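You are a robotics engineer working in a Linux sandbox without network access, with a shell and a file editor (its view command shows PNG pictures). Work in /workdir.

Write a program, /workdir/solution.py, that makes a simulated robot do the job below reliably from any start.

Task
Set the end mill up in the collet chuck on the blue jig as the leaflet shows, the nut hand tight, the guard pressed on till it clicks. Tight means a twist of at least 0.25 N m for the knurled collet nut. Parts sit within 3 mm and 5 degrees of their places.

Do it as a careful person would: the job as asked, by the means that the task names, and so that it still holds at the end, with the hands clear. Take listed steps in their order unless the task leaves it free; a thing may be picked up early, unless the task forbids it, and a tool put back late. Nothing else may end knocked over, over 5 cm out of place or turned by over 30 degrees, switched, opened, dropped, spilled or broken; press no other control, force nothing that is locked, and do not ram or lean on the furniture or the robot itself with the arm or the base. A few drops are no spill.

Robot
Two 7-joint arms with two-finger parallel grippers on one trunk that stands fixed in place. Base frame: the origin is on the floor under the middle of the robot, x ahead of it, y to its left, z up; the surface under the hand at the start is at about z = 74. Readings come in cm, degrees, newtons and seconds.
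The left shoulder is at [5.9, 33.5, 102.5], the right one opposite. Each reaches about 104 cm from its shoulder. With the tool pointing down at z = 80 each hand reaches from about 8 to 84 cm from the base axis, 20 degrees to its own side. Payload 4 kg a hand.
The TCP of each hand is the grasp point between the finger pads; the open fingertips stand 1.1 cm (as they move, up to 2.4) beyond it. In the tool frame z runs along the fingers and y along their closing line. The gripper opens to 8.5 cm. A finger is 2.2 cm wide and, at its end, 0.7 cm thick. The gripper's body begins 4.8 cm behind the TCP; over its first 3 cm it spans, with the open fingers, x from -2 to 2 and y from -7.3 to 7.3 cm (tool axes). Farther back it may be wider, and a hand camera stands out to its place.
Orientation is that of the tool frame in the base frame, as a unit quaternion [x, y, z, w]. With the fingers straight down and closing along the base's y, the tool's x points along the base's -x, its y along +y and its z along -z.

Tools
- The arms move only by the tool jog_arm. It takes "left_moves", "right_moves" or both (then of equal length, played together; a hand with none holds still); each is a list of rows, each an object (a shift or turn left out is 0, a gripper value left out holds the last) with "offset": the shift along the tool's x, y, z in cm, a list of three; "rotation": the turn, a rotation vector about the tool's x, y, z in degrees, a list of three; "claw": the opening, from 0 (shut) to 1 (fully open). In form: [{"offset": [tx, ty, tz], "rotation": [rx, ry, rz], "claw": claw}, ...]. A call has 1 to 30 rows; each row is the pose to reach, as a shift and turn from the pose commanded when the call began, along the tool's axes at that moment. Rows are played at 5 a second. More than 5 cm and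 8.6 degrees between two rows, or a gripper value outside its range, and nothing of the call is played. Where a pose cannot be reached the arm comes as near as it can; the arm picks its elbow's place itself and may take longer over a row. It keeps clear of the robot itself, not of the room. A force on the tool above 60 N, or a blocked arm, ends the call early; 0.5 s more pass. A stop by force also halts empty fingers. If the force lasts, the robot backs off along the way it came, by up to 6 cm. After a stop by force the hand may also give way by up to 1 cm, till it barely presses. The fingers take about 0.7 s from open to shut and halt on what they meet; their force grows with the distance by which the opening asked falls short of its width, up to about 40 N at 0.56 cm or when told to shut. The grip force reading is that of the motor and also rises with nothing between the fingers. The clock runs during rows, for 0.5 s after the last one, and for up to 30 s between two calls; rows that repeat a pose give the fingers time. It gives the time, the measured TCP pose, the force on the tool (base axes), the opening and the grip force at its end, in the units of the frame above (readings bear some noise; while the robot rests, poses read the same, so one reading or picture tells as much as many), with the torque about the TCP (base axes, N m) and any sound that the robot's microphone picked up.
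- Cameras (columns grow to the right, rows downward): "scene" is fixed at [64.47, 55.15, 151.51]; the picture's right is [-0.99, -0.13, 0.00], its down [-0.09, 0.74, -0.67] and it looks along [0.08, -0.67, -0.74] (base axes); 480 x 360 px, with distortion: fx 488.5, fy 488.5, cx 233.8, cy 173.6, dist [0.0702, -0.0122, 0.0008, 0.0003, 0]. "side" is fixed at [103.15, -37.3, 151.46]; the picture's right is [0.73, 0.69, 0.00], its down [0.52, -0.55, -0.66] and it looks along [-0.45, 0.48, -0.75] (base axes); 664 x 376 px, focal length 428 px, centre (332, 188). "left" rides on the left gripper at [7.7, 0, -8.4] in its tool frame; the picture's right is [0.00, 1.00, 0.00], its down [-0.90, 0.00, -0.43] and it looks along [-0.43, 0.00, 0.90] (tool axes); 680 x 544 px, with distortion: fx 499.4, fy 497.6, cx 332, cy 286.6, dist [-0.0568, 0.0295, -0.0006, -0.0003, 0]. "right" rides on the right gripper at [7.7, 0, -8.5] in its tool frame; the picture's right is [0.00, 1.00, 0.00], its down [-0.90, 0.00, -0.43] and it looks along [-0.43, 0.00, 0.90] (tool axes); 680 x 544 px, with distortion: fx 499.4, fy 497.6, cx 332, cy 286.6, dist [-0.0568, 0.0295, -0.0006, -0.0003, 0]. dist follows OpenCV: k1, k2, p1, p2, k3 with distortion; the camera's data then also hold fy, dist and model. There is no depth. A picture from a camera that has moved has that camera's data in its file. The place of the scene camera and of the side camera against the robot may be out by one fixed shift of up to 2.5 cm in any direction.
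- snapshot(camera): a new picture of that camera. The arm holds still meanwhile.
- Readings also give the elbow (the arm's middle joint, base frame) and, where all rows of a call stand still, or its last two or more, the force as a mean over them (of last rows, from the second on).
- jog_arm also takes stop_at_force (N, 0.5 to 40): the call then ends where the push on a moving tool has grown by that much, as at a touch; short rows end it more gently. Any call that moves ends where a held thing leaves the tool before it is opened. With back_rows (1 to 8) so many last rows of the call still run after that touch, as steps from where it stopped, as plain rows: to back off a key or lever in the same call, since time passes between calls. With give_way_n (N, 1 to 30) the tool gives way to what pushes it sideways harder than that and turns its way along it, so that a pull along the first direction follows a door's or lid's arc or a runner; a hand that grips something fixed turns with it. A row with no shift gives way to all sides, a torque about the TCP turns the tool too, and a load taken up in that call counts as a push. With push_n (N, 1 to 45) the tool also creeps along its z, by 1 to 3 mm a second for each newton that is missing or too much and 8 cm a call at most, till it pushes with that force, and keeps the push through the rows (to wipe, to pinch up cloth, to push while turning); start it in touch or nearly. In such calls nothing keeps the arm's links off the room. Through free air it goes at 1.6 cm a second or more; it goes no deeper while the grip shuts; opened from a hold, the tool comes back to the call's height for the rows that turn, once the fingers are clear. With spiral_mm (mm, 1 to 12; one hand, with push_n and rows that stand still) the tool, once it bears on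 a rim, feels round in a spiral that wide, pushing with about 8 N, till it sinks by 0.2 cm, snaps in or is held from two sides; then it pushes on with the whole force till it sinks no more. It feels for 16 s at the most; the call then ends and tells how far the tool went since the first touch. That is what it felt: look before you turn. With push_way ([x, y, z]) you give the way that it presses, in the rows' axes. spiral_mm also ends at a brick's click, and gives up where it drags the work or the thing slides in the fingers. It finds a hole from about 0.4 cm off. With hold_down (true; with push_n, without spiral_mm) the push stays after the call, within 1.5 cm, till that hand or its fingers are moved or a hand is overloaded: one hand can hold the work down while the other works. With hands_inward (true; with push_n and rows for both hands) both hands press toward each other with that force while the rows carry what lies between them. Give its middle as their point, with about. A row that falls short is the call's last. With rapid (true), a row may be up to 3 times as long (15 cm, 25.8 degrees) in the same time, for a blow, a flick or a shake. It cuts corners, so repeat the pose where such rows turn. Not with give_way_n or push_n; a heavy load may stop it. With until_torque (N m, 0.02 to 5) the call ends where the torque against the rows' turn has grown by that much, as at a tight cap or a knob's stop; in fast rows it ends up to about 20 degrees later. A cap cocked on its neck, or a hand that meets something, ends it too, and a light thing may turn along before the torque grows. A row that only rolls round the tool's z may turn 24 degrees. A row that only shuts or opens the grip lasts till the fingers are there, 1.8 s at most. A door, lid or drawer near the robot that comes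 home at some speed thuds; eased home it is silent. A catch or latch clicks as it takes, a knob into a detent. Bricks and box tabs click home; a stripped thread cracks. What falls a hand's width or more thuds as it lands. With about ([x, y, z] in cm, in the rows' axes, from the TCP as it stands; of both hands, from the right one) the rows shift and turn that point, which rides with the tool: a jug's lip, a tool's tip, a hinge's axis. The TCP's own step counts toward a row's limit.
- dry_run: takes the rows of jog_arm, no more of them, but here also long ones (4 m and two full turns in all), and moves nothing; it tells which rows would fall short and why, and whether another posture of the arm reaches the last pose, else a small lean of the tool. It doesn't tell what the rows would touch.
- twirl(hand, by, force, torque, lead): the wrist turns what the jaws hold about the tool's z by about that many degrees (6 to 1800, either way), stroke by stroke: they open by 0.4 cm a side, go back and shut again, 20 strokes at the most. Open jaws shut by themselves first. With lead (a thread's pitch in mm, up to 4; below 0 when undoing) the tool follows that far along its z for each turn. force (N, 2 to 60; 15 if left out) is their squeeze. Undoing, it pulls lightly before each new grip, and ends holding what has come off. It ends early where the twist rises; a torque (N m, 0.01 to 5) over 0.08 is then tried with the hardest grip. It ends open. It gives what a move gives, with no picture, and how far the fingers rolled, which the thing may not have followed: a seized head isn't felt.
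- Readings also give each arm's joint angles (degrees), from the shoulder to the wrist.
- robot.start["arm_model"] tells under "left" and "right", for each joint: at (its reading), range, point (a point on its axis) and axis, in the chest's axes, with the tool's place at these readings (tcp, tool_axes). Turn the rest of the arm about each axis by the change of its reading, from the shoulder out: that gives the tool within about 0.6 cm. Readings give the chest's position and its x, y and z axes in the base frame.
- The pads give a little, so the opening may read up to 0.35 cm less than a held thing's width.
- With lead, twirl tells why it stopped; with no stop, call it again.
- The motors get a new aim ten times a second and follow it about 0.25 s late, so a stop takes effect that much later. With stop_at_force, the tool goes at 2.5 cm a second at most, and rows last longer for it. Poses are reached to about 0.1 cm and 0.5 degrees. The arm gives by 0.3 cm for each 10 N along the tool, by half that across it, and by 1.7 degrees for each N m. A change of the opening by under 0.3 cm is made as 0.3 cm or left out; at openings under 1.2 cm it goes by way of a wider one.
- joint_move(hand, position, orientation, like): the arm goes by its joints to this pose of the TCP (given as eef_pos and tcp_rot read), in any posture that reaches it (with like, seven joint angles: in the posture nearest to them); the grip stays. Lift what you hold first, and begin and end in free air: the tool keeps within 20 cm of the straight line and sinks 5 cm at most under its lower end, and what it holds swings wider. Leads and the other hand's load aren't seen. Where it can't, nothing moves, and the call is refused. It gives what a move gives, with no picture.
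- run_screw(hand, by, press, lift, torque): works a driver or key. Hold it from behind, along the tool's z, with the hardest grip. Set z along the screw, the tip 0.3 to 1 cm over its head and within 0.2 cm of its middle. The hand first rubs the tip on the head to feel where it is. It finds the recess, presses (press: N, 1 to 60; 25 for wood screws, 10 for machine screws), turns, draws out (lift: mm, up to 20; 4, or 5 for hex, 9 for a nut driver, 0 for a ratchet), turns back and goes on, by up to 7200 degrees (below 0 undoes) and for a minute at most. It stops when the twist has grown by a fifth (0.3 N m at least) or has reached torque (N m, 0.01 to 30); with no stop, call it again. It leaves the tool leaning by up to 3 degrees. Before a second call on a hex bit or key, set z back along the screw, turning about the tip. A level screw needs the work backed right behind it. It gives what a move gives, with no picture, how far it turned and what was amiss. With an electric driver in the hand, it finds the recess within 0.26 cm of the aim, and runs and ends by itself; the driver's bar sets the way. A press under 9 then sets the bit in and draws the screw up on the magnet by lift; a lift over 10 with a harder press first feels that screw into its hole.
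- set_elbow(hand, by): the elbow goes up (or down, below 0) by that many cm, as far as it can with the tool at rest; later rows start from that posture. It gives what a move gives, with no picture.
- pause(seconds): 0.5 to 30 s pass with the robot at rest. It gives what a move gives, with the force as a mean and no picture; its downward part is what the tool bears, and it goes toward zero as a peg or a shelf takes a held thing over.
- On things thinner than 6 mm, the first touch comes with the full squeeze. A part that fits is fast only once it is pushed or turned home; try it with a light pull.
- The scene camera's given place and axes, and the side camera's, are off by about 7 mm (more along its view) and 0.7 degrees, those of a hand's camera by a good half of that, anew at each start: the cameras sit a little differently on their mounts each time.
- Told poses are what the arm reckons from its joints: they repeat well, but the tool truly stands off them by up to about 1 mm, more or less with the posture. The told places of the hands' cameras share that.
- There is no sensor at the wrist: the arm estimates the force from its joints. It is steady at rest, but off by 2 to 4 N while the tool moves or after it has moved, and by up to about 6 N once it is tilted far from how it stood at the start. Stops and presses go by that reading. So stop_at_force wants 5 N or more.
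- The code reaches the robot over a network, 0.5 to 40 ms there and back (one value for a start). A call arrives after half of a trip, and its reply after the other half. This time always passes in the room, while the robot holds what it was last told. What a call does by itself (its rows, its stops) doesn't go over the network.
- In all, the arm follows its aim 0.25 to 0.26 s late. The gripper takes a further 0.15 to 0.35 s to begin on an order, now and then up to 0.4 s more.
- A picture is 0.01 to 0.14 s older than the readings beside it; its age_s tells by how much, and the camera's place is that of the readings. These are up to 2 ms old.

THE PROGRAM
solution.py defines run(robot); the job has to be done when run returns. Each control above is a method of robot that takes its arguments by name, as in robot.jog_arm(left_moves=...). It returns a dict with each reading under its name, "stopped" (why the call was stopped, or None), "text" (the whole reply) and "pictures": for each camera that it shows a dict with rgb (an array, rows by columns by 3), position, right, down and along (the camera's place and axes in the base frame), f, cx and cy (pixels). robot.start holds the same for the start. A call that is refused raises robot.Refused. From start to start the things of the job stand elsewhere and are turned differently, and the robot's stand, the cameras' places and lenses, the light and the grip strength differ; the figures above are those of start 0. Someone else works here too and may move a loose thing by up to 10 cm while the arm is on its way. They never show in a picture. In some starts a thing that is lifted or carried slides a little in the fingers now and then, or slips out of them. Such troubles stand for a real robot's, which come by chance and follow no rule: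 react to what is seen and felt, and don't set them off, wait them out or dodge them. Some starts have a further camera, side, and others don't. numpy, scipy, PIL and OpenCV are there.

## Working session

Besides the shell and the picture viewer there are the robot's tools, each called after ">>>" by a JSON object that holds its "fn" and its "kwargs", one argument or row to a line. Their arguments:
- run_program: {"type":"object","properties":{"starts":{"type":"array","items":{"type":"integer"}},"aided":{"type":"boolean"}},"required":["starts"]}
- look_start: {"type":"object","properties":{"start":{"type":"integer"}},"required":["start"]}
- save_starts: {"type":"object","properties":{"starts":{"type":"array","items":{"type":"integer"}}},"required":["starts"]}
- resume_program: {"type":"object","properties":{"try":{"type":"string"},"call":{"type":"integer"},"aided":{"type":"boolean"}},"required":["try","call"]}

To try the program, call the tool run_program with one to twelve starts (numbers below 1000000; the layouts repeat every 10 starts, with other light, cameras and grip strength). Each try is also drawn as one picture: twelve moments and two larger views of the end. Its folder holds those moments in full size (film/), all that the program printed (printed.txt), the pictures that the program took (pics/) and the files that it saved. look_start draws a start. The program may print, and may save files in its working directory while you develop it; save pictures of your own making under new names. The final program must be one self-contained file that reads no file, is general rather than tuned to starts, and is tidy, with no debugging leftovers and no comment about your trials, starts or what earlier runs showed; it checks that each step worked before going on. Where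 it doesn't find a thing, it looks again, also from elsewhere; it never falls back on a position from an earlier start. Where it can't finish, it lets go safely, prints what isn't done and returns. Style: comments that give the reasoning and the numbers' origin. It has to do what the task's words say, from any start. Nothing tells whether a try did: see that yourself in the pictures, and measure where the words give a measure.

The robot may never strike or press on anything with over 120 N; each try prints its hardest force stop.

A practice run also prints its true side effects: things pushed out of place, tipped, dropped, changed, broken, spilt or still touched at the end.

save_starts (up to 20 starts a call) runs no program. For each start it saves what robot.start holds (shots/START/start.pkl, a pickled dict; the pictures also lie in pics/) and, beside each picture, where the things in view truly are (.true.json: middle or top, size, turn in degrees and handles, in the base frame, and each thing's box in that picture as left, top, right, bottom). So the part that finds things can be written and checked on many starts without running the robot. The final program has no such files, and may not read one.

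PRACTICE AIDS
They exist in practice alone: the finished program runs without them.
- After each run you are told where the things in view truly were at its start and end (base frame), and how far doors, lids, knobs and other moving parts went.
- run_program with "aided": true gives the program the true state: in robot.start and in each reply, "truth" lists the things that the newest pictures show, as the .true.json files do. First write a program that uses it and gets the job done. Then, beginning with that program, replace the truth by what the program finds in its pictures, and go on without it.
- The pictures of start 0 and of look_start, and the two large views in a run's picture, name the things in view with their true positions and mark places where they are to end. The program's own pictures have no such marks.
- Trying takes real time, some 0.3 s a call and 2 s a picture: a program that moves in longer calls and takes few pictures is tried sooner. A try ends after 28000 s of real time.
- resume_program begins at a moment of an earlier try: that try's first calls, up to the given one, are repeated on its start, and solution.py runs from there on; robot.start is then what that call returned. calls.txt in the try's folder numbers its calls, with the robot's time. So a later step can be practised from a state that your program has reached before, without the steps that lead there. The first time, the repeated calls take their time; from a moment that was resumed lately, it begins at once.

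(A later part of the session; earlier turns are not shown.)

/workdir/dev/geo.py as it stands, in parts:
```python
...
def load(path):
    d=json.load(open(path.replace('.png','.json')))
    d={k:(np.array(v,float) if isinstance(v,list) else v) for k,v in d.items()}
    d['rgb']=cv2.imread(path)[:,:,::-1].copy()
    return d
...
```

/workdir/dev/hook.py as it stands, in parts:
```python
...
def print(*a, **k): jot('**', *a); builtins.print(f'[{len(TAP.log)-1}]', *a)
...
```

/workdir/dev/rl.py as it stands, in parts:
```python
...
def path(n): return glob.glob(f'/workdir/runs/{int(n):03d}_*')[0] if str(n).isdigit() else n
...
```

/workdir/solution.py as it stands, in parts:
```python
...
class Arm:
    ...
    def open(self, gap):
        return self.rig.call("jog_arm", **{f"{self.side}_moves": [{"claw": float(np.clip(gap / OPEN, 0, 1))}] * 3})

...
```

>>> {"fn": "run_program", "kwargs": {
  "starts": [2000,2001,2002,2003,2004,2005,2006,2007,2008,2009,2010,2011]
}}

```text
start 2000: the program ran to its end; ended at 1261 s after 483 calls; force stops 0; side effects: none; picture: runs/049_start2000/film.png
truly, at the start (base frame, cm): taper holder middle [74.9, 21.2, 81.8], turned -26.0 degrees; collet middle [68.7, -11.5, 77.3], turned -83.0 degrees; long end mill middle [69.5, -17.4, 78.8], turned -83.0 degrees; knurled collet nut middle [59.6, -6.4, 75.3], turned -118.0 degrees; tip guard middle [70.2, -23.4, 77.2], turned -83.0 degrees; holder stand middle [74.9, 21.2, 78.4], turned -61.0 degrees
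truly, at the end (base frame, cm): taper holder middle [73.0, 2.0, 81.8], turned 92.0 degrees; collet middle [73.0, 2.0, 87.1], turned 14.0 degrees; long end mill middle [73.0, 2.0, 89.6], turned -81.0 degrees; knurled collet nut middle [73.0, 2.0, 88.1], turned -91.0 degrees; tip guard middle [73.0, 2.0, 92.7], turned -83.0 degrees; collet block middle [69.4, -17.4, 75.3], turned -83.0 degrees; holder stand middle [74.8, 21.2, 78.4], turned -61.0 degrees
To put the holder in place: the holder slipped out of the fingers.
To put the holder in place: the holder slipped out of the fingers.
To put the holder in place: the left arm does not get to [66. 13. 98.].
To put the holder in place: the right arm does not get to [72.  1. 96.].
Done.

start 2001: the program ran to its end; ended at 693 s after 305 calls; force stops 0; side effects: none; picture: runs/049_start2001/film.png
truly, at the start (base frame, cm): taper holder middle [73.4, 25.1, 81.8], turned -70.0 degrees; collet middle [69.5, -16.3, 77.3], turned -78.0 degrees; long end mill middle [70.7, -22.2, 78.8], turned -78.0 degrees; knurled collet nut middle [57.8, -5.0, 75.3], turned -102.0 degrees; tip guard middle [71.9, -28.1, 77.2], turned -78.0 degrees; collet block middle [70.7, -22.2, 75.3], turned -78.0 degrees
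truly, at the end (base frame, cm): taper holder middle [73.0, 1.9, 81.8], turned -88.0 degrees; collet middle [73.0, 1.9, 87.1], turned 1.0 degrees; long end mill middle [73.0, 1.9, 89.6], turned -77.0 degrees; knurled collet nut middle [73.0, 1.9, 88.1], turned -42.0 degrees; tip guard middle [73.0, 1.9, 92.7], turned -80.0 degrees; holder stand middle [73.2, 25.2, 78.4], turned -105.0 degrees; collet block middle [70.6, -22.2, 75.3], turned -79.0 degrees; leaflet middle [96.0, 15.3, 87.3], turned -96.0 degrees
To put the nut in place: the nut slipped out of the fingers.
Done.

start 2002: the program ran to its end; ended at 1155 s after 436 calls; force stops 0; side effects: none; picture: runs/049_start2002/film.png
truly, at the start (base frame, cm): taper holder middle [61.9, 11.6, 81.8], turned -78.0 degrees; collet middle [73.5, -10.9, 77.3], turned -96.0 degrees; long end mill middle [72.9, -16.9, 78.8], turned -96.0 degrees; knurled collet nut middle [65.1, -18.5, 75.3], turned -63.0 degrees; tip guard middle [72.4, -22.9, 77.2], turned -96.0 degrees; holder stand middle [61.9, 11.6, 78.4], turned -113.0 degrees; collet block middle [72.9, -16.9, 75.3], turned -96.0 degrees
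truly, at the end (base frame, cm): taper holder middle [73.0, 2.0, 81.8], turned -88.0 degrees; collet middle [73.0, 1.9, 87.1], turned -119.0 degrees; long end mill middle [73.0, 1.9, 89.6], turned 87.0 degrees; knurled collet nut middle [73.0, 2.0, 88.1], turned -103.0 degrees; tip guard middle [73.0, 1.9, 92.7], turned -90.0 degrees; holder stand middle [61.8, 11.6, 78.4], turned -113.0 degrees; collet block middle [73.0, -16.9, 75.3], turned -96.0 degrees
To put the mill in place: the mill slipped out of the fingers.
To put the nut in place: the nut slipped out of the fingers.
Done.

start 2003: the program ran to its end; ended at 1024 s after 430 calls; force stops 0; side effects: none; picture: runs/049_start2003/film.png
truly, at the start (base frame, cm): taper holder middle [59.3, 8.9, 81.8], turned -52.0 degrees; collet middle [75.5, -14.8, 77.3], turned -99.0 degrees; long end mill middle [74.6, -20.7, 78.8], turned -99.0 degrees; knurled collet nut middle [65.1, -7.9, 75.3], turned -117.0 degrees; tip guard middle [73.6, -26.6, 77.2], turned -99.0 degrees; holder stand middle [59.3, 8.9, 78.4], turned -87.0 degrees; collet block middle [74.6, -20.7, 75.3], turned -99.0 degrees
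truly, at the end (base frame, cm): taper holder middle [73.0, 2.0, 81.8], turned -88.0 degrees; collet middle [73.0, 2.0, 87.1], turned -103.0 degrees; long end mill middle [73.0, 2.0, 89.6], turned 171.0 degrees; knurled collet nut middle [73.0, 2.0, 88.1], turned -103.0 degrees; tip guard middle [73.0, 2.0, 92.7], turned -98.0 degrees; holder stand middle [59.2, 8.9, 78.4], turned -87.0 degrees; collet block middle [74.5, -20.7, 75.3], turned -99.0 degrees
To put the holder in place: the holder does not sit right.
To put the mill in place: the mill slipped out of the fingers.
To put the mill in place: the mill slipped out of the fingers.
Done.

start 2004: the program ran to its end; ended at 627 s after 287 calls; force stops 0; side effects: none; picture: runs/049_start2004/film.png
truly, at the start (base frame, cm): taper holder middle [71.7, 22.3, 81.8], turned -89.0 degrees; collet middle [70.7, -13.5, 77.3], turned -98.0 degrees; long end mill middle [69.9, -19.4, 78.8], turned -98.0 degrees; knurled collet nut middle [62.1, -22.7, 75.3], turned -81.0 degrees; tip guard middle [69.1, -25.4, 77.2], turned -98.0 degrees; holder stand middle [71.7, 22.3, 78.4], turned -124.0 degrees
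truly, at the end (base frame, cm): taper holder middle [73.0, 2.0, 81.8], turned -90.0 degrees; collet middle [73.0, 2.0, 87.1], turned -120.0 degrees; long end mill middle [73.0, 2.0, 89.6], turned -97.0 degrees; knurled collet nut middle [73.0, 2.0, 88.1], turned -41.0 degrees; tip guard middle [73.0, 2.0, 92.7], turned -109.0 degrees; holder stand middle [71.7, 22.3, 78.4], turned -124.0 degrees; collet block middle [69.9, -19.4, 75.3], turned -97.0 degrees
Done.

start 2005: the program ran to its end; ended at 603 s after 275 calls; force stops 0; side effects: none; picture: runs/049_start2005/film.png
truly, at the start (base frame, cm): taper holder middle [60.3, 9.2, 81.8], turned -76.0 degrees; collet middle [71.1, -17.0, 77.3], turned -60.0 degrees; long end mill middle [74.1, -22.2, 78.8], turned -60.0 degrees; knurled collet nut middle [60.9, -13.2, 75.3], turned -106.0 degrees; tip guard middle [77.1, -27.4, 77.2], turned -60.0 degrees; holder stand middle [60.3, 9.2, 78.4], turned -111.0 degrees; collet block middle [74.1, -22.2, 75.3], turned -60.0 degrees
truly, at the end (base frame, cm): taper holder middle [73.0, 2.0, 81.8], turned -89.0 degrees; collet middle [72.9, 2.0, 87.1], turned 1.0 degrees; long end mill middle [72.9, 2.1, 89.6], turned -49.0 degrees; knurled collet nut middle [73.0, 2.0, 88.1], turned -68.0 degrees; tip guard middle [72.9, 2.1, 92.7], turned -51.0 degrees; holder stand middle [60.1, 9.2, 78.4], turned -111.0 degrees; collet block middle [74.0, -22.2, 75.3], turned -60.0 degrees
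Done.

start 2006: the program ran to its end; ended at 612 s after 277 calls; force stops 0; side effects: none; picture: runs/049_start2006/film.png
truly, at the start (base frame, cm): taper holder middle [59.8, 10.0, 81.8], turned -61.0 degrees; collet middle [71.9, -20.1, 77.3], turned -87.0 degrees; long end mill middle [72.2, -26.1, 78.8], turned -87.0 degrees; knurled collet nut middle [63.5, -18.1, 75.3], turned -114.0 degrees; tip guard middle [72.5, -32.1, 77.2], turned -87.0 degrees; holder stand middle [59.8, 10.0, 78.4], turned -96.0 degrees; collet block middle [72.2, -26.1, 75.3], turned -87.0 degrees
truly, at the end (base frame, cm): taper holder middle [73.0, 2.0, 81.8], turned -88.0 degrees; collet middle [73.0, 2.1, 87.1], turned 1.0 degrees; long end mill middle [73.0, 2.1, 89.6], turned -77.0 degrees; knurled collet nut middle [73.0, 2.0, 88.1], turned -83.0 degrees; tip guard middle [73.0, 2.1, 92.7], turned -77.0 degrees; collet block middle [72.0, -26.0, 75.3], turned -87.0 degrees; holder stand middle [59.7, 10.1, 78.4], turned -96.0 degrees; leaflet middle [89.1, 14.4, 87.3], turned -74.0 degrees
Done.

start 2007: the program ran to its end; ended at 602 s after 277 calls; force stops 0; side effects: none; picture: runs/049_start2007/film.png
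truly, at the start (base frame, cm): taper holder middle [68.9, 16.4, 81.8], turned -74.0 degrees; collet middle [69.4, -20.4, 77.3], turned -64.0 degrees; long end mill middle [72.1, -25.8, 78.8], turned -64.0 degrees; knurled collet nut middle [68.1, -11.4, 75.3], turned -129.0 degrees; tip guard middle [74.7, -31.2, 77.2], turned -64.0 degrees; collet block middle [72.1, -25.8, 75.3], turned -64.0 degrees; holder stand middle [68.9, 16.4, 78.4], turned -109.0 degrees
truly, at the end (base frame, cm): taper holder middle [73.0, 2.0, 81.8], turned -90.0 degrees; collet middle [73.0, 1.9, 87.1], turned 7.0 degrees; long end mill middle [73.0, 1.9, 89.6], turned -55.0 degrees; knurled collet nut middle [73.0, 2.0, 88.1], turned -159.0 degrees; tip guard middle [73.0, 1.9, 92.7], turned -44.0 degrees; holder stand middle [68.8, 16.4, 78.4], turned -109.0 degrees; collet block middle [71.9, -25.8, 75.3], turned -64.0 degrees
Done.

start 2008: the program ran to its end; ended at 1011 s after 396 calls; force stops 0; side effects: none; picture: runs/049_start2008/film.png
truly, at the start (base frame, cm): taper holder middle [63.8, 19.0, 81.8], turned -46.0 degrees; collet middle [71.0, -13.8, 77.3], turned -98.0 degrees; long end mill middle [70.1, -19.7, 78.8], turned -98.0 degrees; knurled collet nut middle [56.5, -14.6, 75.3], turned -81.0 degrees; tip guard middle [69.3, -25.7, 77.2], turned -98.0 degrees; holder stand middle [63.8, 19.0, 78.4], turned -81.0 degrees; collet block middle [70.1, -19.7, 75.3], turned -98.0 degrees
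truly, at the end (base frame, cm): taper holder middle [73.0, 2.0, 81.8], turned -89.0 degrees; collet middle [73.0, 2.0, 87.1], turned -120.0 degrees; long end mill middle [73.0, 2.0, 89.6], turned -97.0 degrees; knurled collet nut middle [73.0, 2.0, 88.1], turned -57.0 degrees; tip guard middle [73.0, 2.0, 92.8], turned -98.0 degrees; holder stand middle [63.7, 19.0, 78.4], turned -81.0 degrees; collet block middle [70.1, -19.8, 75.3], turned -98.0 degrees
To put the mill in place: the mill slipped out of the fingers.
To put the mill in place: the mill slipped out of the fingers.
To put the nut in place: there is no room to take the nut.
Done.

start 2009: the program ran to its end; ended at 620 s after 277 calls; force stops 0; side effects: none; picture: runs/049_start2009/film.png
truly, at the start (base frame, cm): taper holder middle [60.8, 16.1, 81.8], turned -77.0 degrees; collet middle [73.4, -14.5, 77.3], turned -106.0 degrees; long end mill middle [71.8, -20.3, 78.8], turned -106.0 degrees; knurled collet nut middle [56.0, -6.5, 75.3], turned -89.0 degrees; tip guard middle [70.2, -26.1, 77.2], turned -106.0 degrees; holder stand middle [60.8, 16.1, 78.4], turned -112.0 degrees
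truly, at the end (base frame, cm): taper holder middle [73.0, 2.0, 81.8], turned -88.0 degrees; collet middle [73.0, 2.0, 87.1], turned -116.0 degrees; long end mill middle [73.0, 2.1, 89.6], turned -103.0 degrees; knurled collet nut middle [73.0, 2.0, 88.1], turned -73.0 degrees; tip guard middle [73.0, 2.1, 92.7], turned -107.0 degrees; holder stand middle [60.7, 16.2, 78.4], turned -112.0 degrees; collet block middle [71.7, -20.3, 75.3], turned -106.0 degrees
Done.

start 2010: the program ran to its end; ended at 7666 s after 2222 calls; force stops 0; side effects: chuck guard on the floor; picture: runs/049_start2010/film.png
truly, at the start (base frame, cm): taper holder middle [74.9, 21.2, 81.8], turned -26.0 degrees; collet middle [68.7, -11.5, 77.3], turned -83.0 degrees; long end mill middle [69.5, -17.4, 78.8], turned -83.0 degrees; knurled collet nut middle [59.6, -6.4, 75.3], turned -118.0 degrees; tip guard middle [70.2, -23.4, 77.2], turned -83.0 degrees; holder stand middle [74.9, 21.2, 78.4], turned -61.0 degrees; collet block middle [69.5, -17.4, 75.3], turned -83.0 degrees
truly, at the end (base frame, cm): taper holder middle [73.0, 2.0, 81.8], turned -91.0 degrees; collet middle [73.0, 2.0, 87.1], turned -5.0 degrees; long end mill middle [72.9, 2.0, 89.6], turned -83.0 degrees; knurled collet nut middle [73.0, 2.0, 88.1], turned -99.0 degrees; tip guard middle [1.0, -54.1, 0.9], turned -140.0 degrees; holder stand middle [73.9, 22.9, 78.4], turned -76.0 degrees; collet block middle [69.4, -17.5, 75.3], turned -83.0 degrees
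To put the guard in place: the guard slipped out of the fingers.
To put the guard in place: the jaws missed the guard.
To put the guard in place: the guard is no longer where it was.
To put the guard in place: the guard is no longer where it was.
To put the guard in place: the guard is no longer where it was.
To put the guard in place: the jaws missed the guard.
To find the guard: the guard is not to be seen.
To find the guard: the guard is not to be seen.
To find the guard: the guard is not to be seen.
To find the guard: the guard is not to be seen.
Not done: find the guard, put the guard in place, press the guard on.

start 2011: the program ran to its end; ended at 978 s after 388 calls; force stops 0; side effects: none; picture: runs/049_start2011/film.png
truly, at the start (base frame, cm): taper holder middle [73.4, 25.1, 81.8], turned -70.0 degrees; collet middle [69.5, -16.3, 77.3], turned -78.0 degrees; long end mill middle [70.7, -22.2, 78.8], turned -78.0 degrees; knurled collet nut middle [57.8, -5.0, 75.3], turned -102.0 degrees; tip guard middle [71.9, -28.1, 77.2], turned -78.0 degrees; collet block middle [70.7, -22.2, 75.3], turned -78.0 degrees
truly, at the end (base frame, cm): taper holder middle [73.0, 1.9, 81.8], turned -88.0 degrees; collet middle [73.0, 1.9, 87.1], turned -65.0 degrees; long end mill middle [73.0, 1.9, 89.6], turned -76.0 degrees; knurled collet nut middle [73.0, 1.9, 88.1], turned -78.0 degrees; tip guard middle [73.0, 1.9, 92.7], turned -68.0 degrees; holder stand middle [73.2, 25.2, 78.4], turned -105.0 degrees; collet block middle [70.5, -22.3, 75.3], turned -78.0 degrees; leaflet middle [96.0, 15.3, 87.3], turned -96.0 degrees
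To put the holder in place: the holder slipped out of the fingers.
To put the collet in place: the collet slipped out of the fingers.
To put the collet in place: the collet slipped out of the fingers.
To put the nut in place: the nut is no longer where it was.
Done.
```

```bash
cd /workdir && cmp solution.py kept/v3_candidate.py && echo same
cat runs/049_start2010/printed.txt; ls runs/049_start2010; ls runs/049_start2010/pics | wc -l; head -5 runs/049_start2010/calls.txt | cut -c1-250; cat dev/fp.py
```

```text
same
To put the guard in place: the guard slipped out of the fingers.
To put the guard in place: the jaws missed the guard.
To put the guard in place: the guard is no longer where it was.
To put the guard in place: the guard is no longer where it was.
To put the guard in place: the guard is no longer where it was.
To put the guard in place: the jaws missed the guard.
To find the guard: the guard is not to be seen.
To find the guard: the guard is not to be seen.
To find the guard: the guard is not to be seen.
To find the guard: the guard is not to be seen.
Not done: find the guard, put the guard in place, press the guard on.
calls.txt
film
film.png
pics
printed.txt
solution.py
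1218
1 10.1 s joint_move
2 10.1 s snapshot
3 21.9 s joint_move
4 21.9 s snapshot
5 25.6 s joint_move
# montage of a final (unlogged) run's pictures: RUN from_call to_call cols scale
import sys,glob,os,json,cv2,numpy as np
run,a,b,cols,sc=sys.argv[1],int(sys.argv[2]),int(sys.argv[3]),int(sys.argv[4]),float(sys.argv[5])
snaps=[(int(l.split()[0]),l.split()[1]) for l in open(run+'/calls.txt') if 'snapshot' in l]
fs=sorted((f for f in glob.glob(run+'/pics/*.png') if not os.path.basename(f).startswith('000')),key=lambda f:int(os.path.basename(f).split('_')[0]))
ims=[]
for (c,t),f in zip(snaps,fs):
    if a<=c<=b:
        d=json.load(open(f[:-4]+'.json')); im=cv2.imread(f)
        if d['down'][2]>0.3 or d['down'][0]>0.5: im=im[::-1,::-1].copy()
        im=cv2.resize(im,None,fx=sc,fy=sc,interpolation=cv2.INTER_AREA)
        cv2.putText(im,f"{c} {t}s {os.path.basename(f)[:-4]}",(3,14),0,0.5,(0,255,255),1); ims.append(im)
        print(c,t,os.path.basename(f),np.round(d['position'],1),np.round(d['along'],2))
while len(ims)%cols: ims.append(0*ims[0])
cv2.imwrite('/tmp/a.png',np.vstack([np.hstack(ims[i:i+cols]) for i in range(0,len(ims),cols)]))
```

View /workdir/runs/049_start2010/film.png

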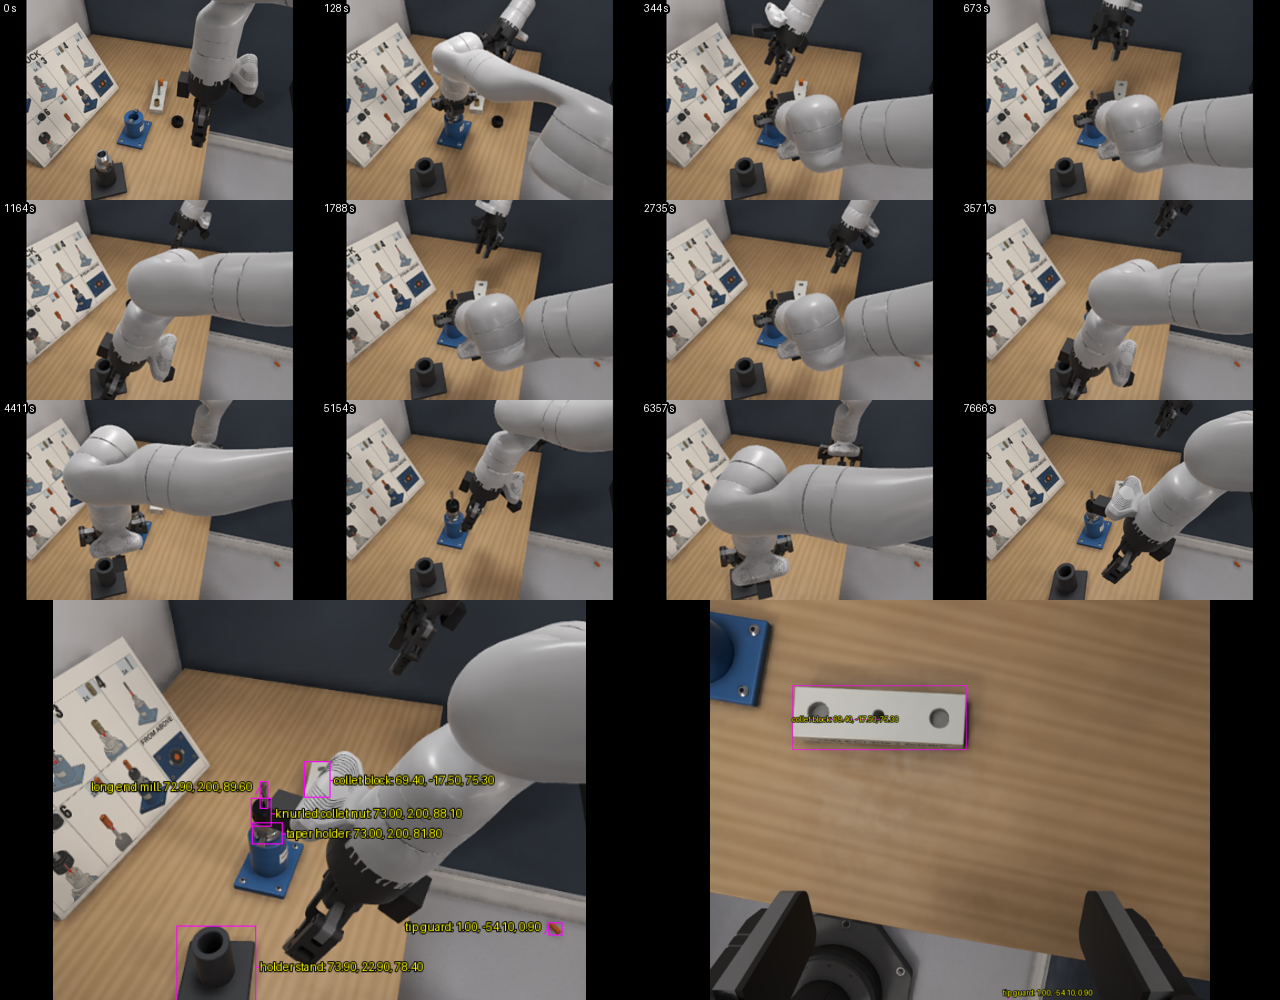

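```bash
cd /workdir && awk '$2>520 && $2<1000' runs/049_start2010/calls.txt | cut -c1-160 | awk '{printf "%s; ", $0} END {print ""}' | fold -w 220; grep -v -E "s (joint_move|snapshot|jog_arm|set_elbow|pause)$" runs/049_start2010/calls.txt | head -30 | cut -c1-200
```

```text
232 522.1 s jog_arm; 233 523.2 s jog_arm; 234 524.9 s jog_arm; 235 526.1 s jog_arm; 236 527.6 s jog_arm; 237 529.3 s jog_arm; 238 531.2 s jog_arm; 239 536.0 s joint_move; 240 537.1 s jog_arm; 241 538.6 s jog_arm; 242 538
.6 s snapshot; 243 538.7 s snapshot; 244 549.4 s joint_move; 245 553.1 s joint_move; 246 554.0 s jog_arm; 247 554.0 s snapshot; 248 561.1 s jog_arm; 249 564.2 s jog_arm; 250 565.4 s jog_arm; 251 565.4 s snapshot; 252 566
.3 s jog_arm; 253 568.2 s jog_arm; 254 569.9 s jog_arm; 255 571.5 s jog_arm; 256 572.6 s jog_arm; 257 574.0 s jog_arm; 258 575.8 s jog_arm; 259 576.5 s jog_arm; 260 582.9 s joint_move; 261 583.8 s jog_arm; 262 585.9 s jo
g_arm; 263 585.9 s snapshot; 264 586.0 s snapshot; 265 590.2 s joint_move; 266 590.2 s snapshot; 267 595.7 s joint_move; 268 596.5 s jog_arm; 269 596.5 s snapshot; 270 611.4 s jog_arm; 271 616.6 s joint_move; 272 616.6 s
 snapshot; 273 624.0 s joint_move; 274 624.8 s jog_arm; 275 624.8 s snapshot; 276 625.9 s jog_arm; 277 637.5 s joint_move; 278 638.4 s jog_arm; 279 638.4 s snapshot; 280 658.2 s jog_arm; 281 664.6 s joint_move; 282 665.3
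 s jog_arm; 283 665.3 s snapshot; 284 667.5 s jog_arm; 285 673.5 s joint_move; 286 674.6 s jog_arm; 287 674.6 s snapshot; 288 680.8 s jog_arm; 289 686.3 s joint_move; 290 686.3 s snapshot; 291 690.4 s joint_move; 292 691
.2 s jog_arm; 293 691.2 s snapshot; 294 703.1 s jog_arm; 295 706.2 s joint_move; 296 706.2 s snapshot; 297 711.3 s joint_move; 298 712.0 s jog_arm; 299 712.0 s snapshot; 300 712.9 s jog_arm; 301 726.5 s joint_move; 302 7
27.2 s jog_arm; 303 727.2 s snapshot; 304 736.4 s jog_arm; 305 747.6 s joint_move; 306 747.6 s snapshot; 307 749.5 s jog_arm; 308 753.3 s joint_move; 309 754.4 s jog_arm; 310 754.4 s snapshot; 311 764.1 s jog_arm; 312 76
6.9 s joint_move; 313 766.9 s snapshot; 314 771.2 s joint_move; 315 772.1 s jog_arm; 316 772.1 s snapshot; 317 784.4 s joint_move; 318 785.5 s jog_arm; 319 788.3 s joint_move; 320 788.3 s snapshot; 321 792.5 s joint_move
; 322 793.4 s jog_arm; 323 793.5 s snapshot; 324 794.8 s jog_arm; 325 807.2 s joint_move; 326 808.1 s jog_arm; 327 808.2 s snapshot; 328 813.9 s jog_arm; 329 823.0 s joint_move; 330 823.0 s snapshot; 331 829.8 s joint_mo
ve; 332 830.5 s jog_arm; 333 830.5 s snapshot; 334 831.9 s jog_arm; 335 845.2 s joint_move; 336 846.3 s jog_arm; 337 846.3 s snapshot; 338 855.7 s joint_move; 339 855.7 s snapshot; 340 864.2 s joint_move; 341 865.1 s jog
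_arm; 342 865.1 s snapshot; 343 874.8 s jog_arm; 344 882.2 s joint_move; 345 882.2 s snapshot; 346 890.9 s joint_move; 347 892.3 s jog_arm; 348 892.3 s snapshot; 349 893.6 s jog_arm; 350 908.9 s joint_move; 351 910.0 s j
og_arm; 352 910.0 s snapshot; 353 914.7 s jog_arm; 354 922.0 s joint_move; 355 922.0 s snapshot; 356 930.5 s joint_move; 357 932.0 s jog_arm; 358 932.0 s snapshot; 359 938.1 s jog_arm; 360 945.8 s joint_move; 361 945.8 s
 snapshot; 362 955.9 s joint_move; 363 956.6 s jog_arm; 364 956.6 s snapshot; 365 960.3 s jog_arm; 366 969.5 s joint_move; 367 969.5 s snapshot; 368 973.9 s jog_arm; 369 981.4 s joint_move; 370 981.4 s snapshot; 371 990.
9 s joint_move; 372 991.8 s jog_arm; 373 991.8 s snapshot; 
```

```bash
cd /workdir && python3 dev/fp.py runs/049_start2010 240 300 4 0.5
```

```text
242 538.6 282_right.png [ 63.7  -2.2 106.6] [ 0.44  0.21 -0.87]
243 538.7 283_left.png [60.2 22.6 97.2] [ 0.51 -0.82 -0.25]
247 554.0 287_right.png [ 72.1 -21.2 102.7] [-0.   -0.01 -1.  ]
251 565.4 292_right.png [ 72.  -21.4  94.3] [-0.   -0.01 -1.  ]
263 585.9 304_right.png [ 63.6  -2.4 111.7] [ 0.44  0.21 -0.87]
264 586.0 305_left.png [60.2 22.6 97.2] [ 0.51 -0.82 -0.25]
266 590.2 307_right.png [ 70.7  -1.6 111. ] [ 0.05  0.01 -1.  ]
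269 596.5 311_right.png [ 68.7 -22.2  97.1] [ 0.12  0.7  -0.7 ]
272 616.6 314_right.png [ 68.6 -23.5 111. ] [ 0.04  0.01 -1.  ]
275 624.8 317_right.png [ 53.8 -37.   98.2] [ 0.55  0.46 -0.7 ]
279 638.4 322_right.png [59.5 -4.8 98.1] [ 0.36 -0.62 -0.7 ]
283 665.3 326_right.png [ 76.3  -0.2 110.9] [ 0.05  0.01 -1.  ]
287 674.6 331_right.png [ 67.4 -18.4  97.1] [ 0.36  0.62 -0.7 ]
290 686.3 334_right.png [ 65.4 -14.2 111. ] [ 0.04  0.01 -1.  ]
293 691.2 337_right.png [ 70.7 -35.   97. ] [-0.13  0.7  -0.7 ]
296 706.2 340_right.png [ 67.6 -11.9 111. ] [ 0.04  0.01 -1.  ]
299 712.0 344_right.png [ 65.5 -32.6  98.4] [ 0.13  0.71 -0.7 ]
```

View /tmp/a.png

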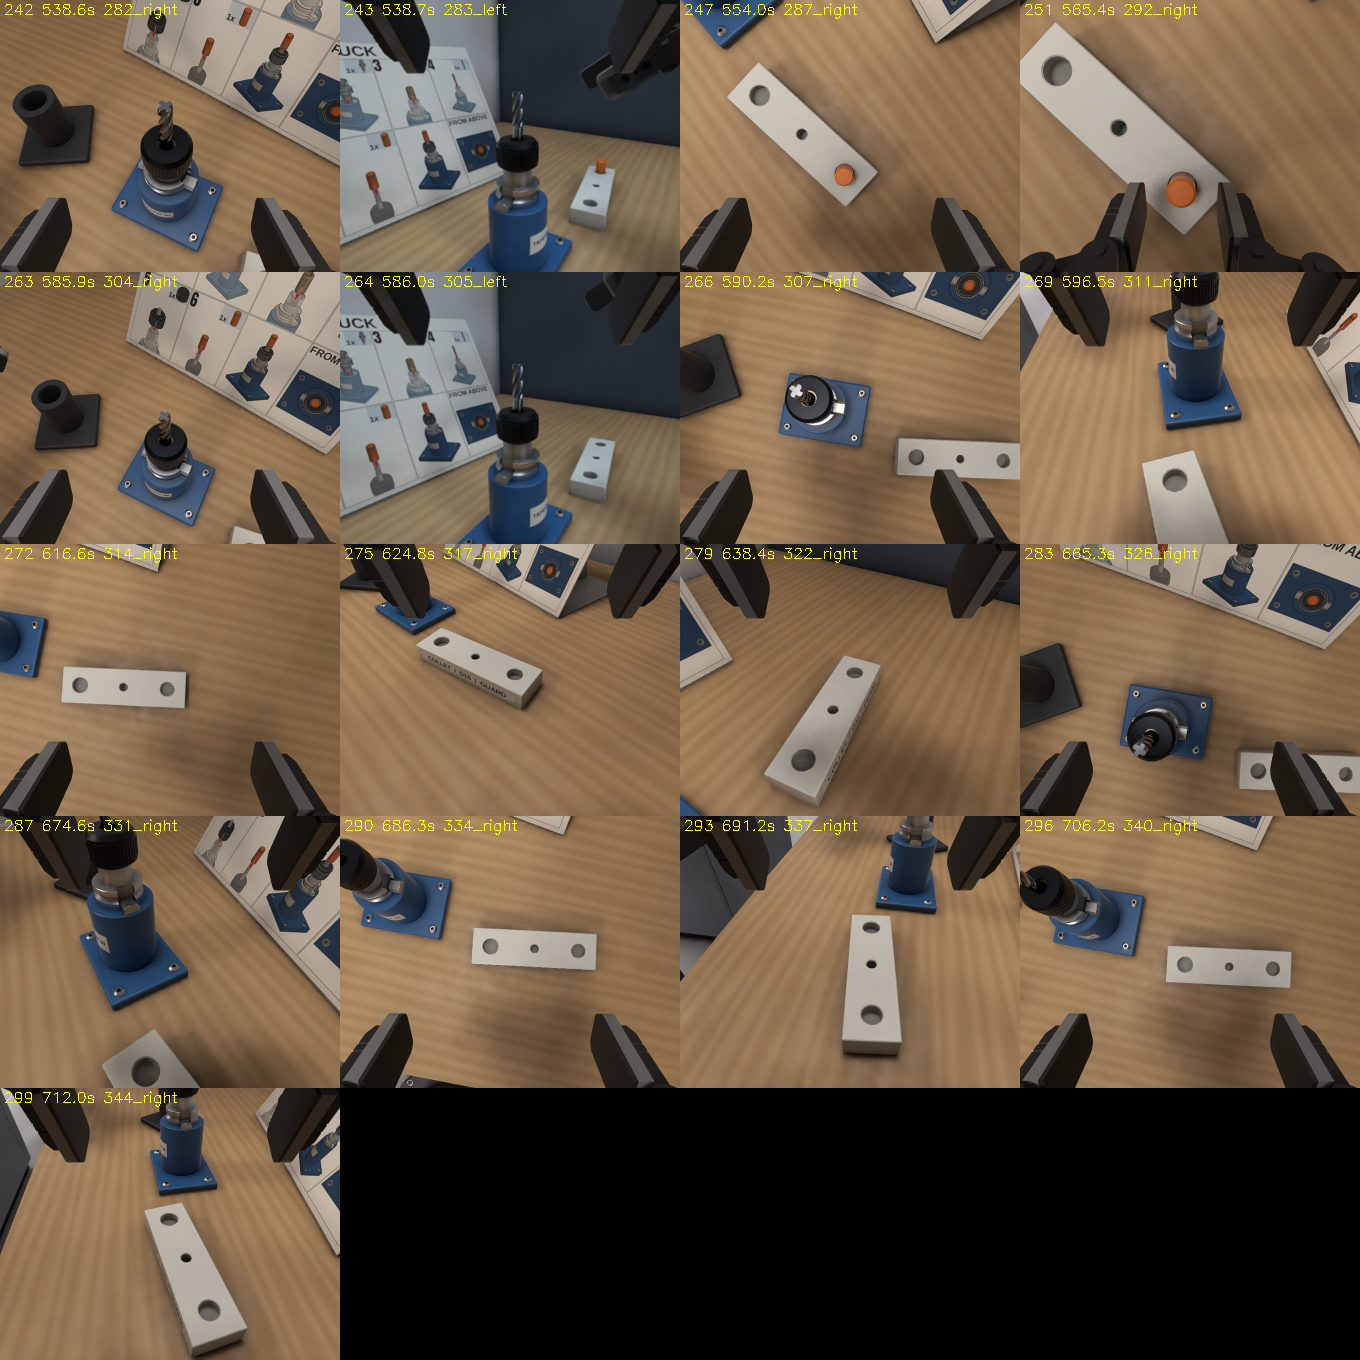

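View /workdir/runs/049_start2000/film.png

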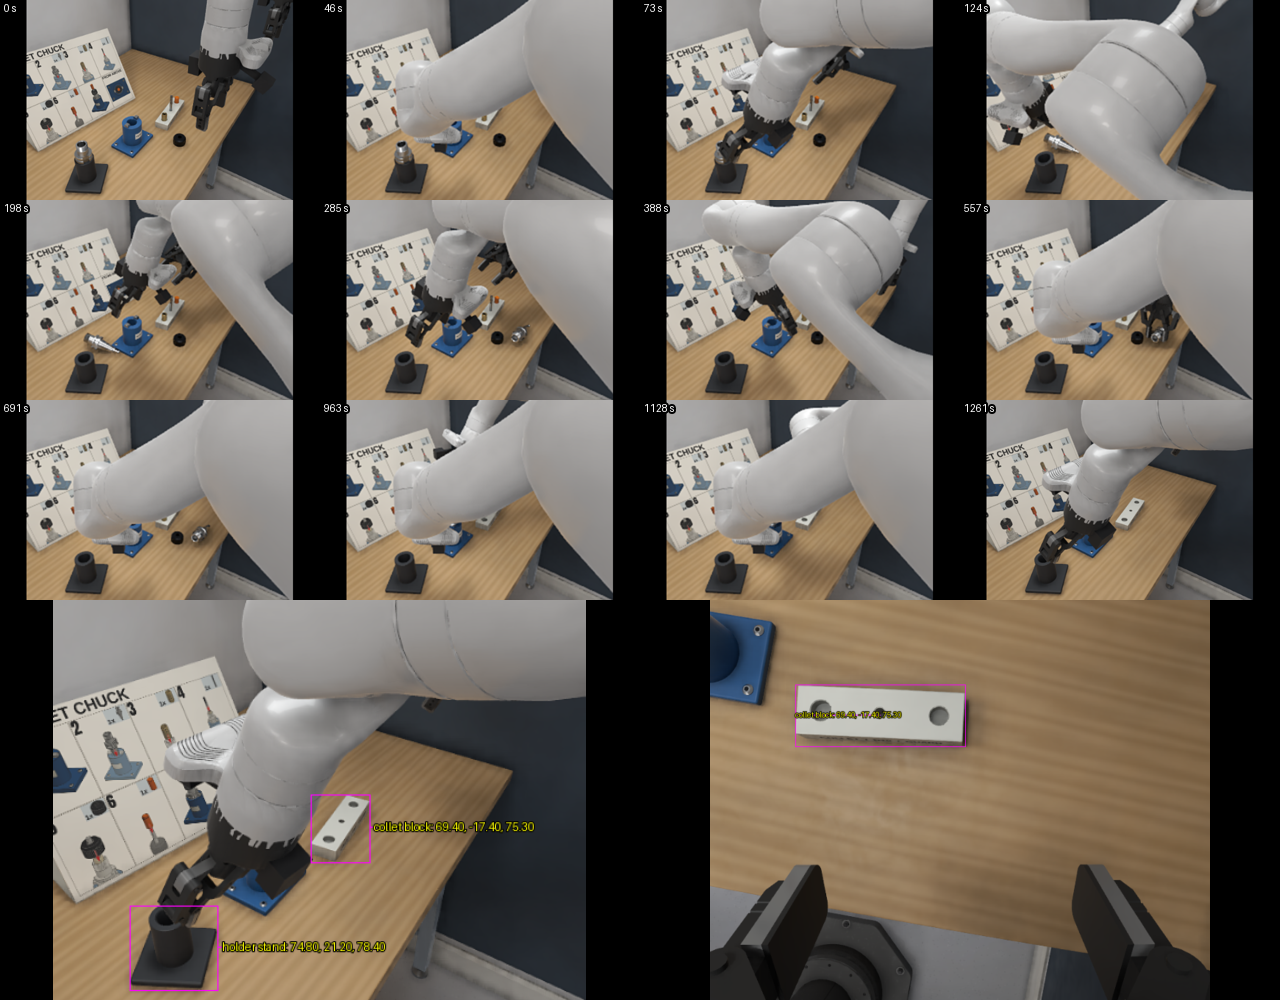

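View /workdir/runs/049_start2008/film.png

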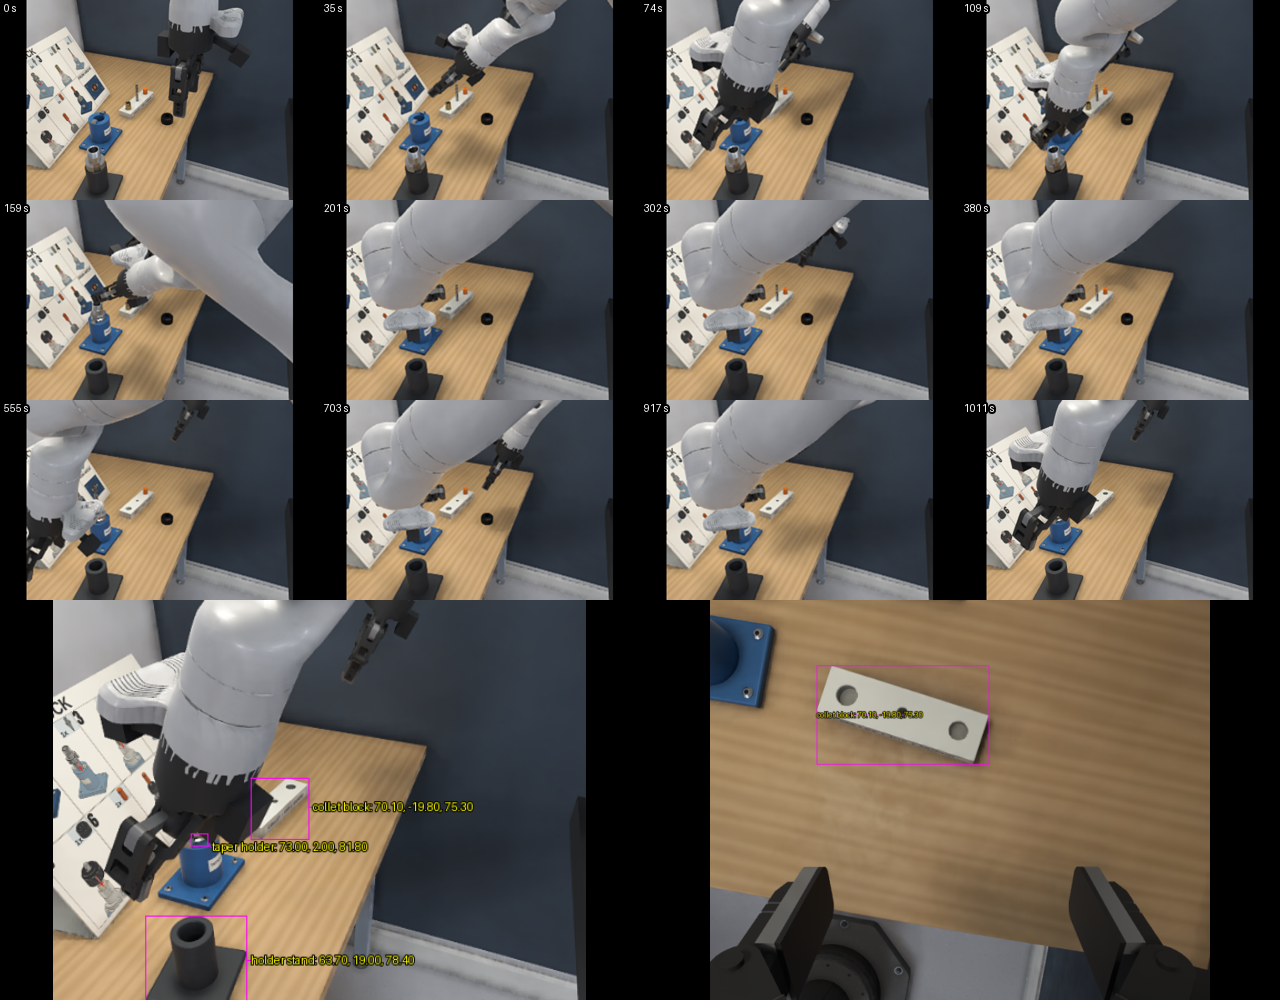

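```bash
cd /workdir && cmp solution.py runs/049_start2011/solution.py && echo "solution.py is the file that was tried"; python3 dev/lint.py; echo "--- leftovers:"; grep -n -i -E "note\(|# DEV|truth|pickle|[^.]open\(|np\.load|imread|imwrite|traceback|__import__|RESUME|trial|start [0-9]|run [0-9]{3}" solution.py; echo "--- prints:"; grep -n "print(" solution.py; echo "--- imports:"; grep -n -E "^(import|from) " solution.py; echo "--- slips per try:"; grep -c "slipped" runs/049_start20*/printed.txt; echo "--- last lines:"; for d in runs/049_start20*; do echo "$d $(tail -1 $d/printed.txt)"; done
```

```text
solution.py is the file that was tried
unused def run
1683 lines
--- leftovers:
918:    def open(self, gap):
928:        # The told place may lie a fixed cm off the drawn one, and is then no nearer to the truth; so that is taken out.
--- prints:
1664:        print(f"To {words}: {trouble}.")
1682:    print("Not done: " + ", ".join(left) + "." if left else "Done.")
--- imports:
5:import contextlib
6:import copy
7:import functools
8:import itertools
9:import re
10:from collections import Counter, namedtuple
12:import cv2
13:import numpy as np
14:from scipy.ndimage import map_coordinates
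15:from scipy.spatial.transform import Rotation
--- slips per try:
runs/049_start2000/printed.txt:2
runs/049_start2001/printed.txt:1
runs/049_start2002/printed.txt:2
runs/049_start2003/printed.txt:2
runs/049_start2004/printed.txt:0
runs/049_start2005/printed.txt:0
runs/049_start2006/printed.txt:0
runs/049_start2007/printed.txt:0
runs/049_start2008/printed.txt:2
runs/049_start2009/printed.txt:0
runs/049_start2010/printed.txt:1
runs/049_start2011/printed.txt:3
--- last lines:
runs/049_start2000 Done.
runs/049_start2001 Done.
runs/049_start2002 Done.
runs/049_start2003 Done.
runs/049_start2004 Done.
runs/049_start2005 Done.
runs/049_start2006 Done.
runs/049_start2007 Done.
runs/049_start2008 Done.
runs/049_start2009 Done.
runs/049_start2010 Not done: find the guard, put the guard in place, press the guard on.
runs/049_start2011 Done.
```

```bash
cd /workdir && python3 - <<'E'
import glob,os,json,cv2,numpy as np
run='runs/049_start2010'
snaps=[(int(l.split()[0]),l.split()[1]) for l in open(run+'/calls.txt') if 'snapshot' in l]
fs=sorted((f for f in glob.glob(run+'/pics/*.png') if not os.path.basename(f).startswith('000')),key=lambda f:int(os.path.basename(f).split('_')[0]))
rows=[]
for (c,t),f in zip(snaps,fs):
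    d=json.load(open(f[:-4]+'.json')); rows.append((c,t,f,np.array(d['position']),np.array(d['along']),d))
low=[i for i,r in enumerate(rows) if r[0]>300 and r[3][2]<96 and r[4][2]<-0.75]
for i in low: print(rows[i][0],rows[i][1],np.round(rows[i][3],1),np.round(rows[i][4],2))
sel=[]
for i in low:
    if rows[i][3][1]>5: sel+=[i-1,i,i+1,i+2]
ims=[]
for i in sel[:12]:
    c,t,f,p,a,d=rows[i]; im=cv2.imread(f)
    if d['down'][2]>0.3 or d['down'][0]>0.5: im=im[::-1,::-1].copy()
    im=cv2.resize(im,None,fx=.5,fy=.5,interpolation=cv2.INTER_AREA); cv2.putText(im,f"{c} {t}s",(3,14),0,0.5,(0,255,255),1); ims.append(im)
if ims: cv2.imwrite('/tmp/a.png',np.vstack([np.hstack(ims[i:i+4]) for i in range(0,len(ims),4)]))
print(len(ims))
E
cp solution.py kept/v3.py
```

```text
610 1792.2 [ 72.2 -21.   95.6] [-0.   -0.01 -1.  ]
740 2292.3 [ 90.2 -10.6  91.6] [ 0.34  0.16 -0.93]
790 2472.3 [ 94.  -14.3  93.4] [ 0.33  0.04 -0.94]
1402 4731.8 [70.4 -8.6 95.5] [-0.01 -0.01 -1.  ]
0
```

View /tmp/a.png

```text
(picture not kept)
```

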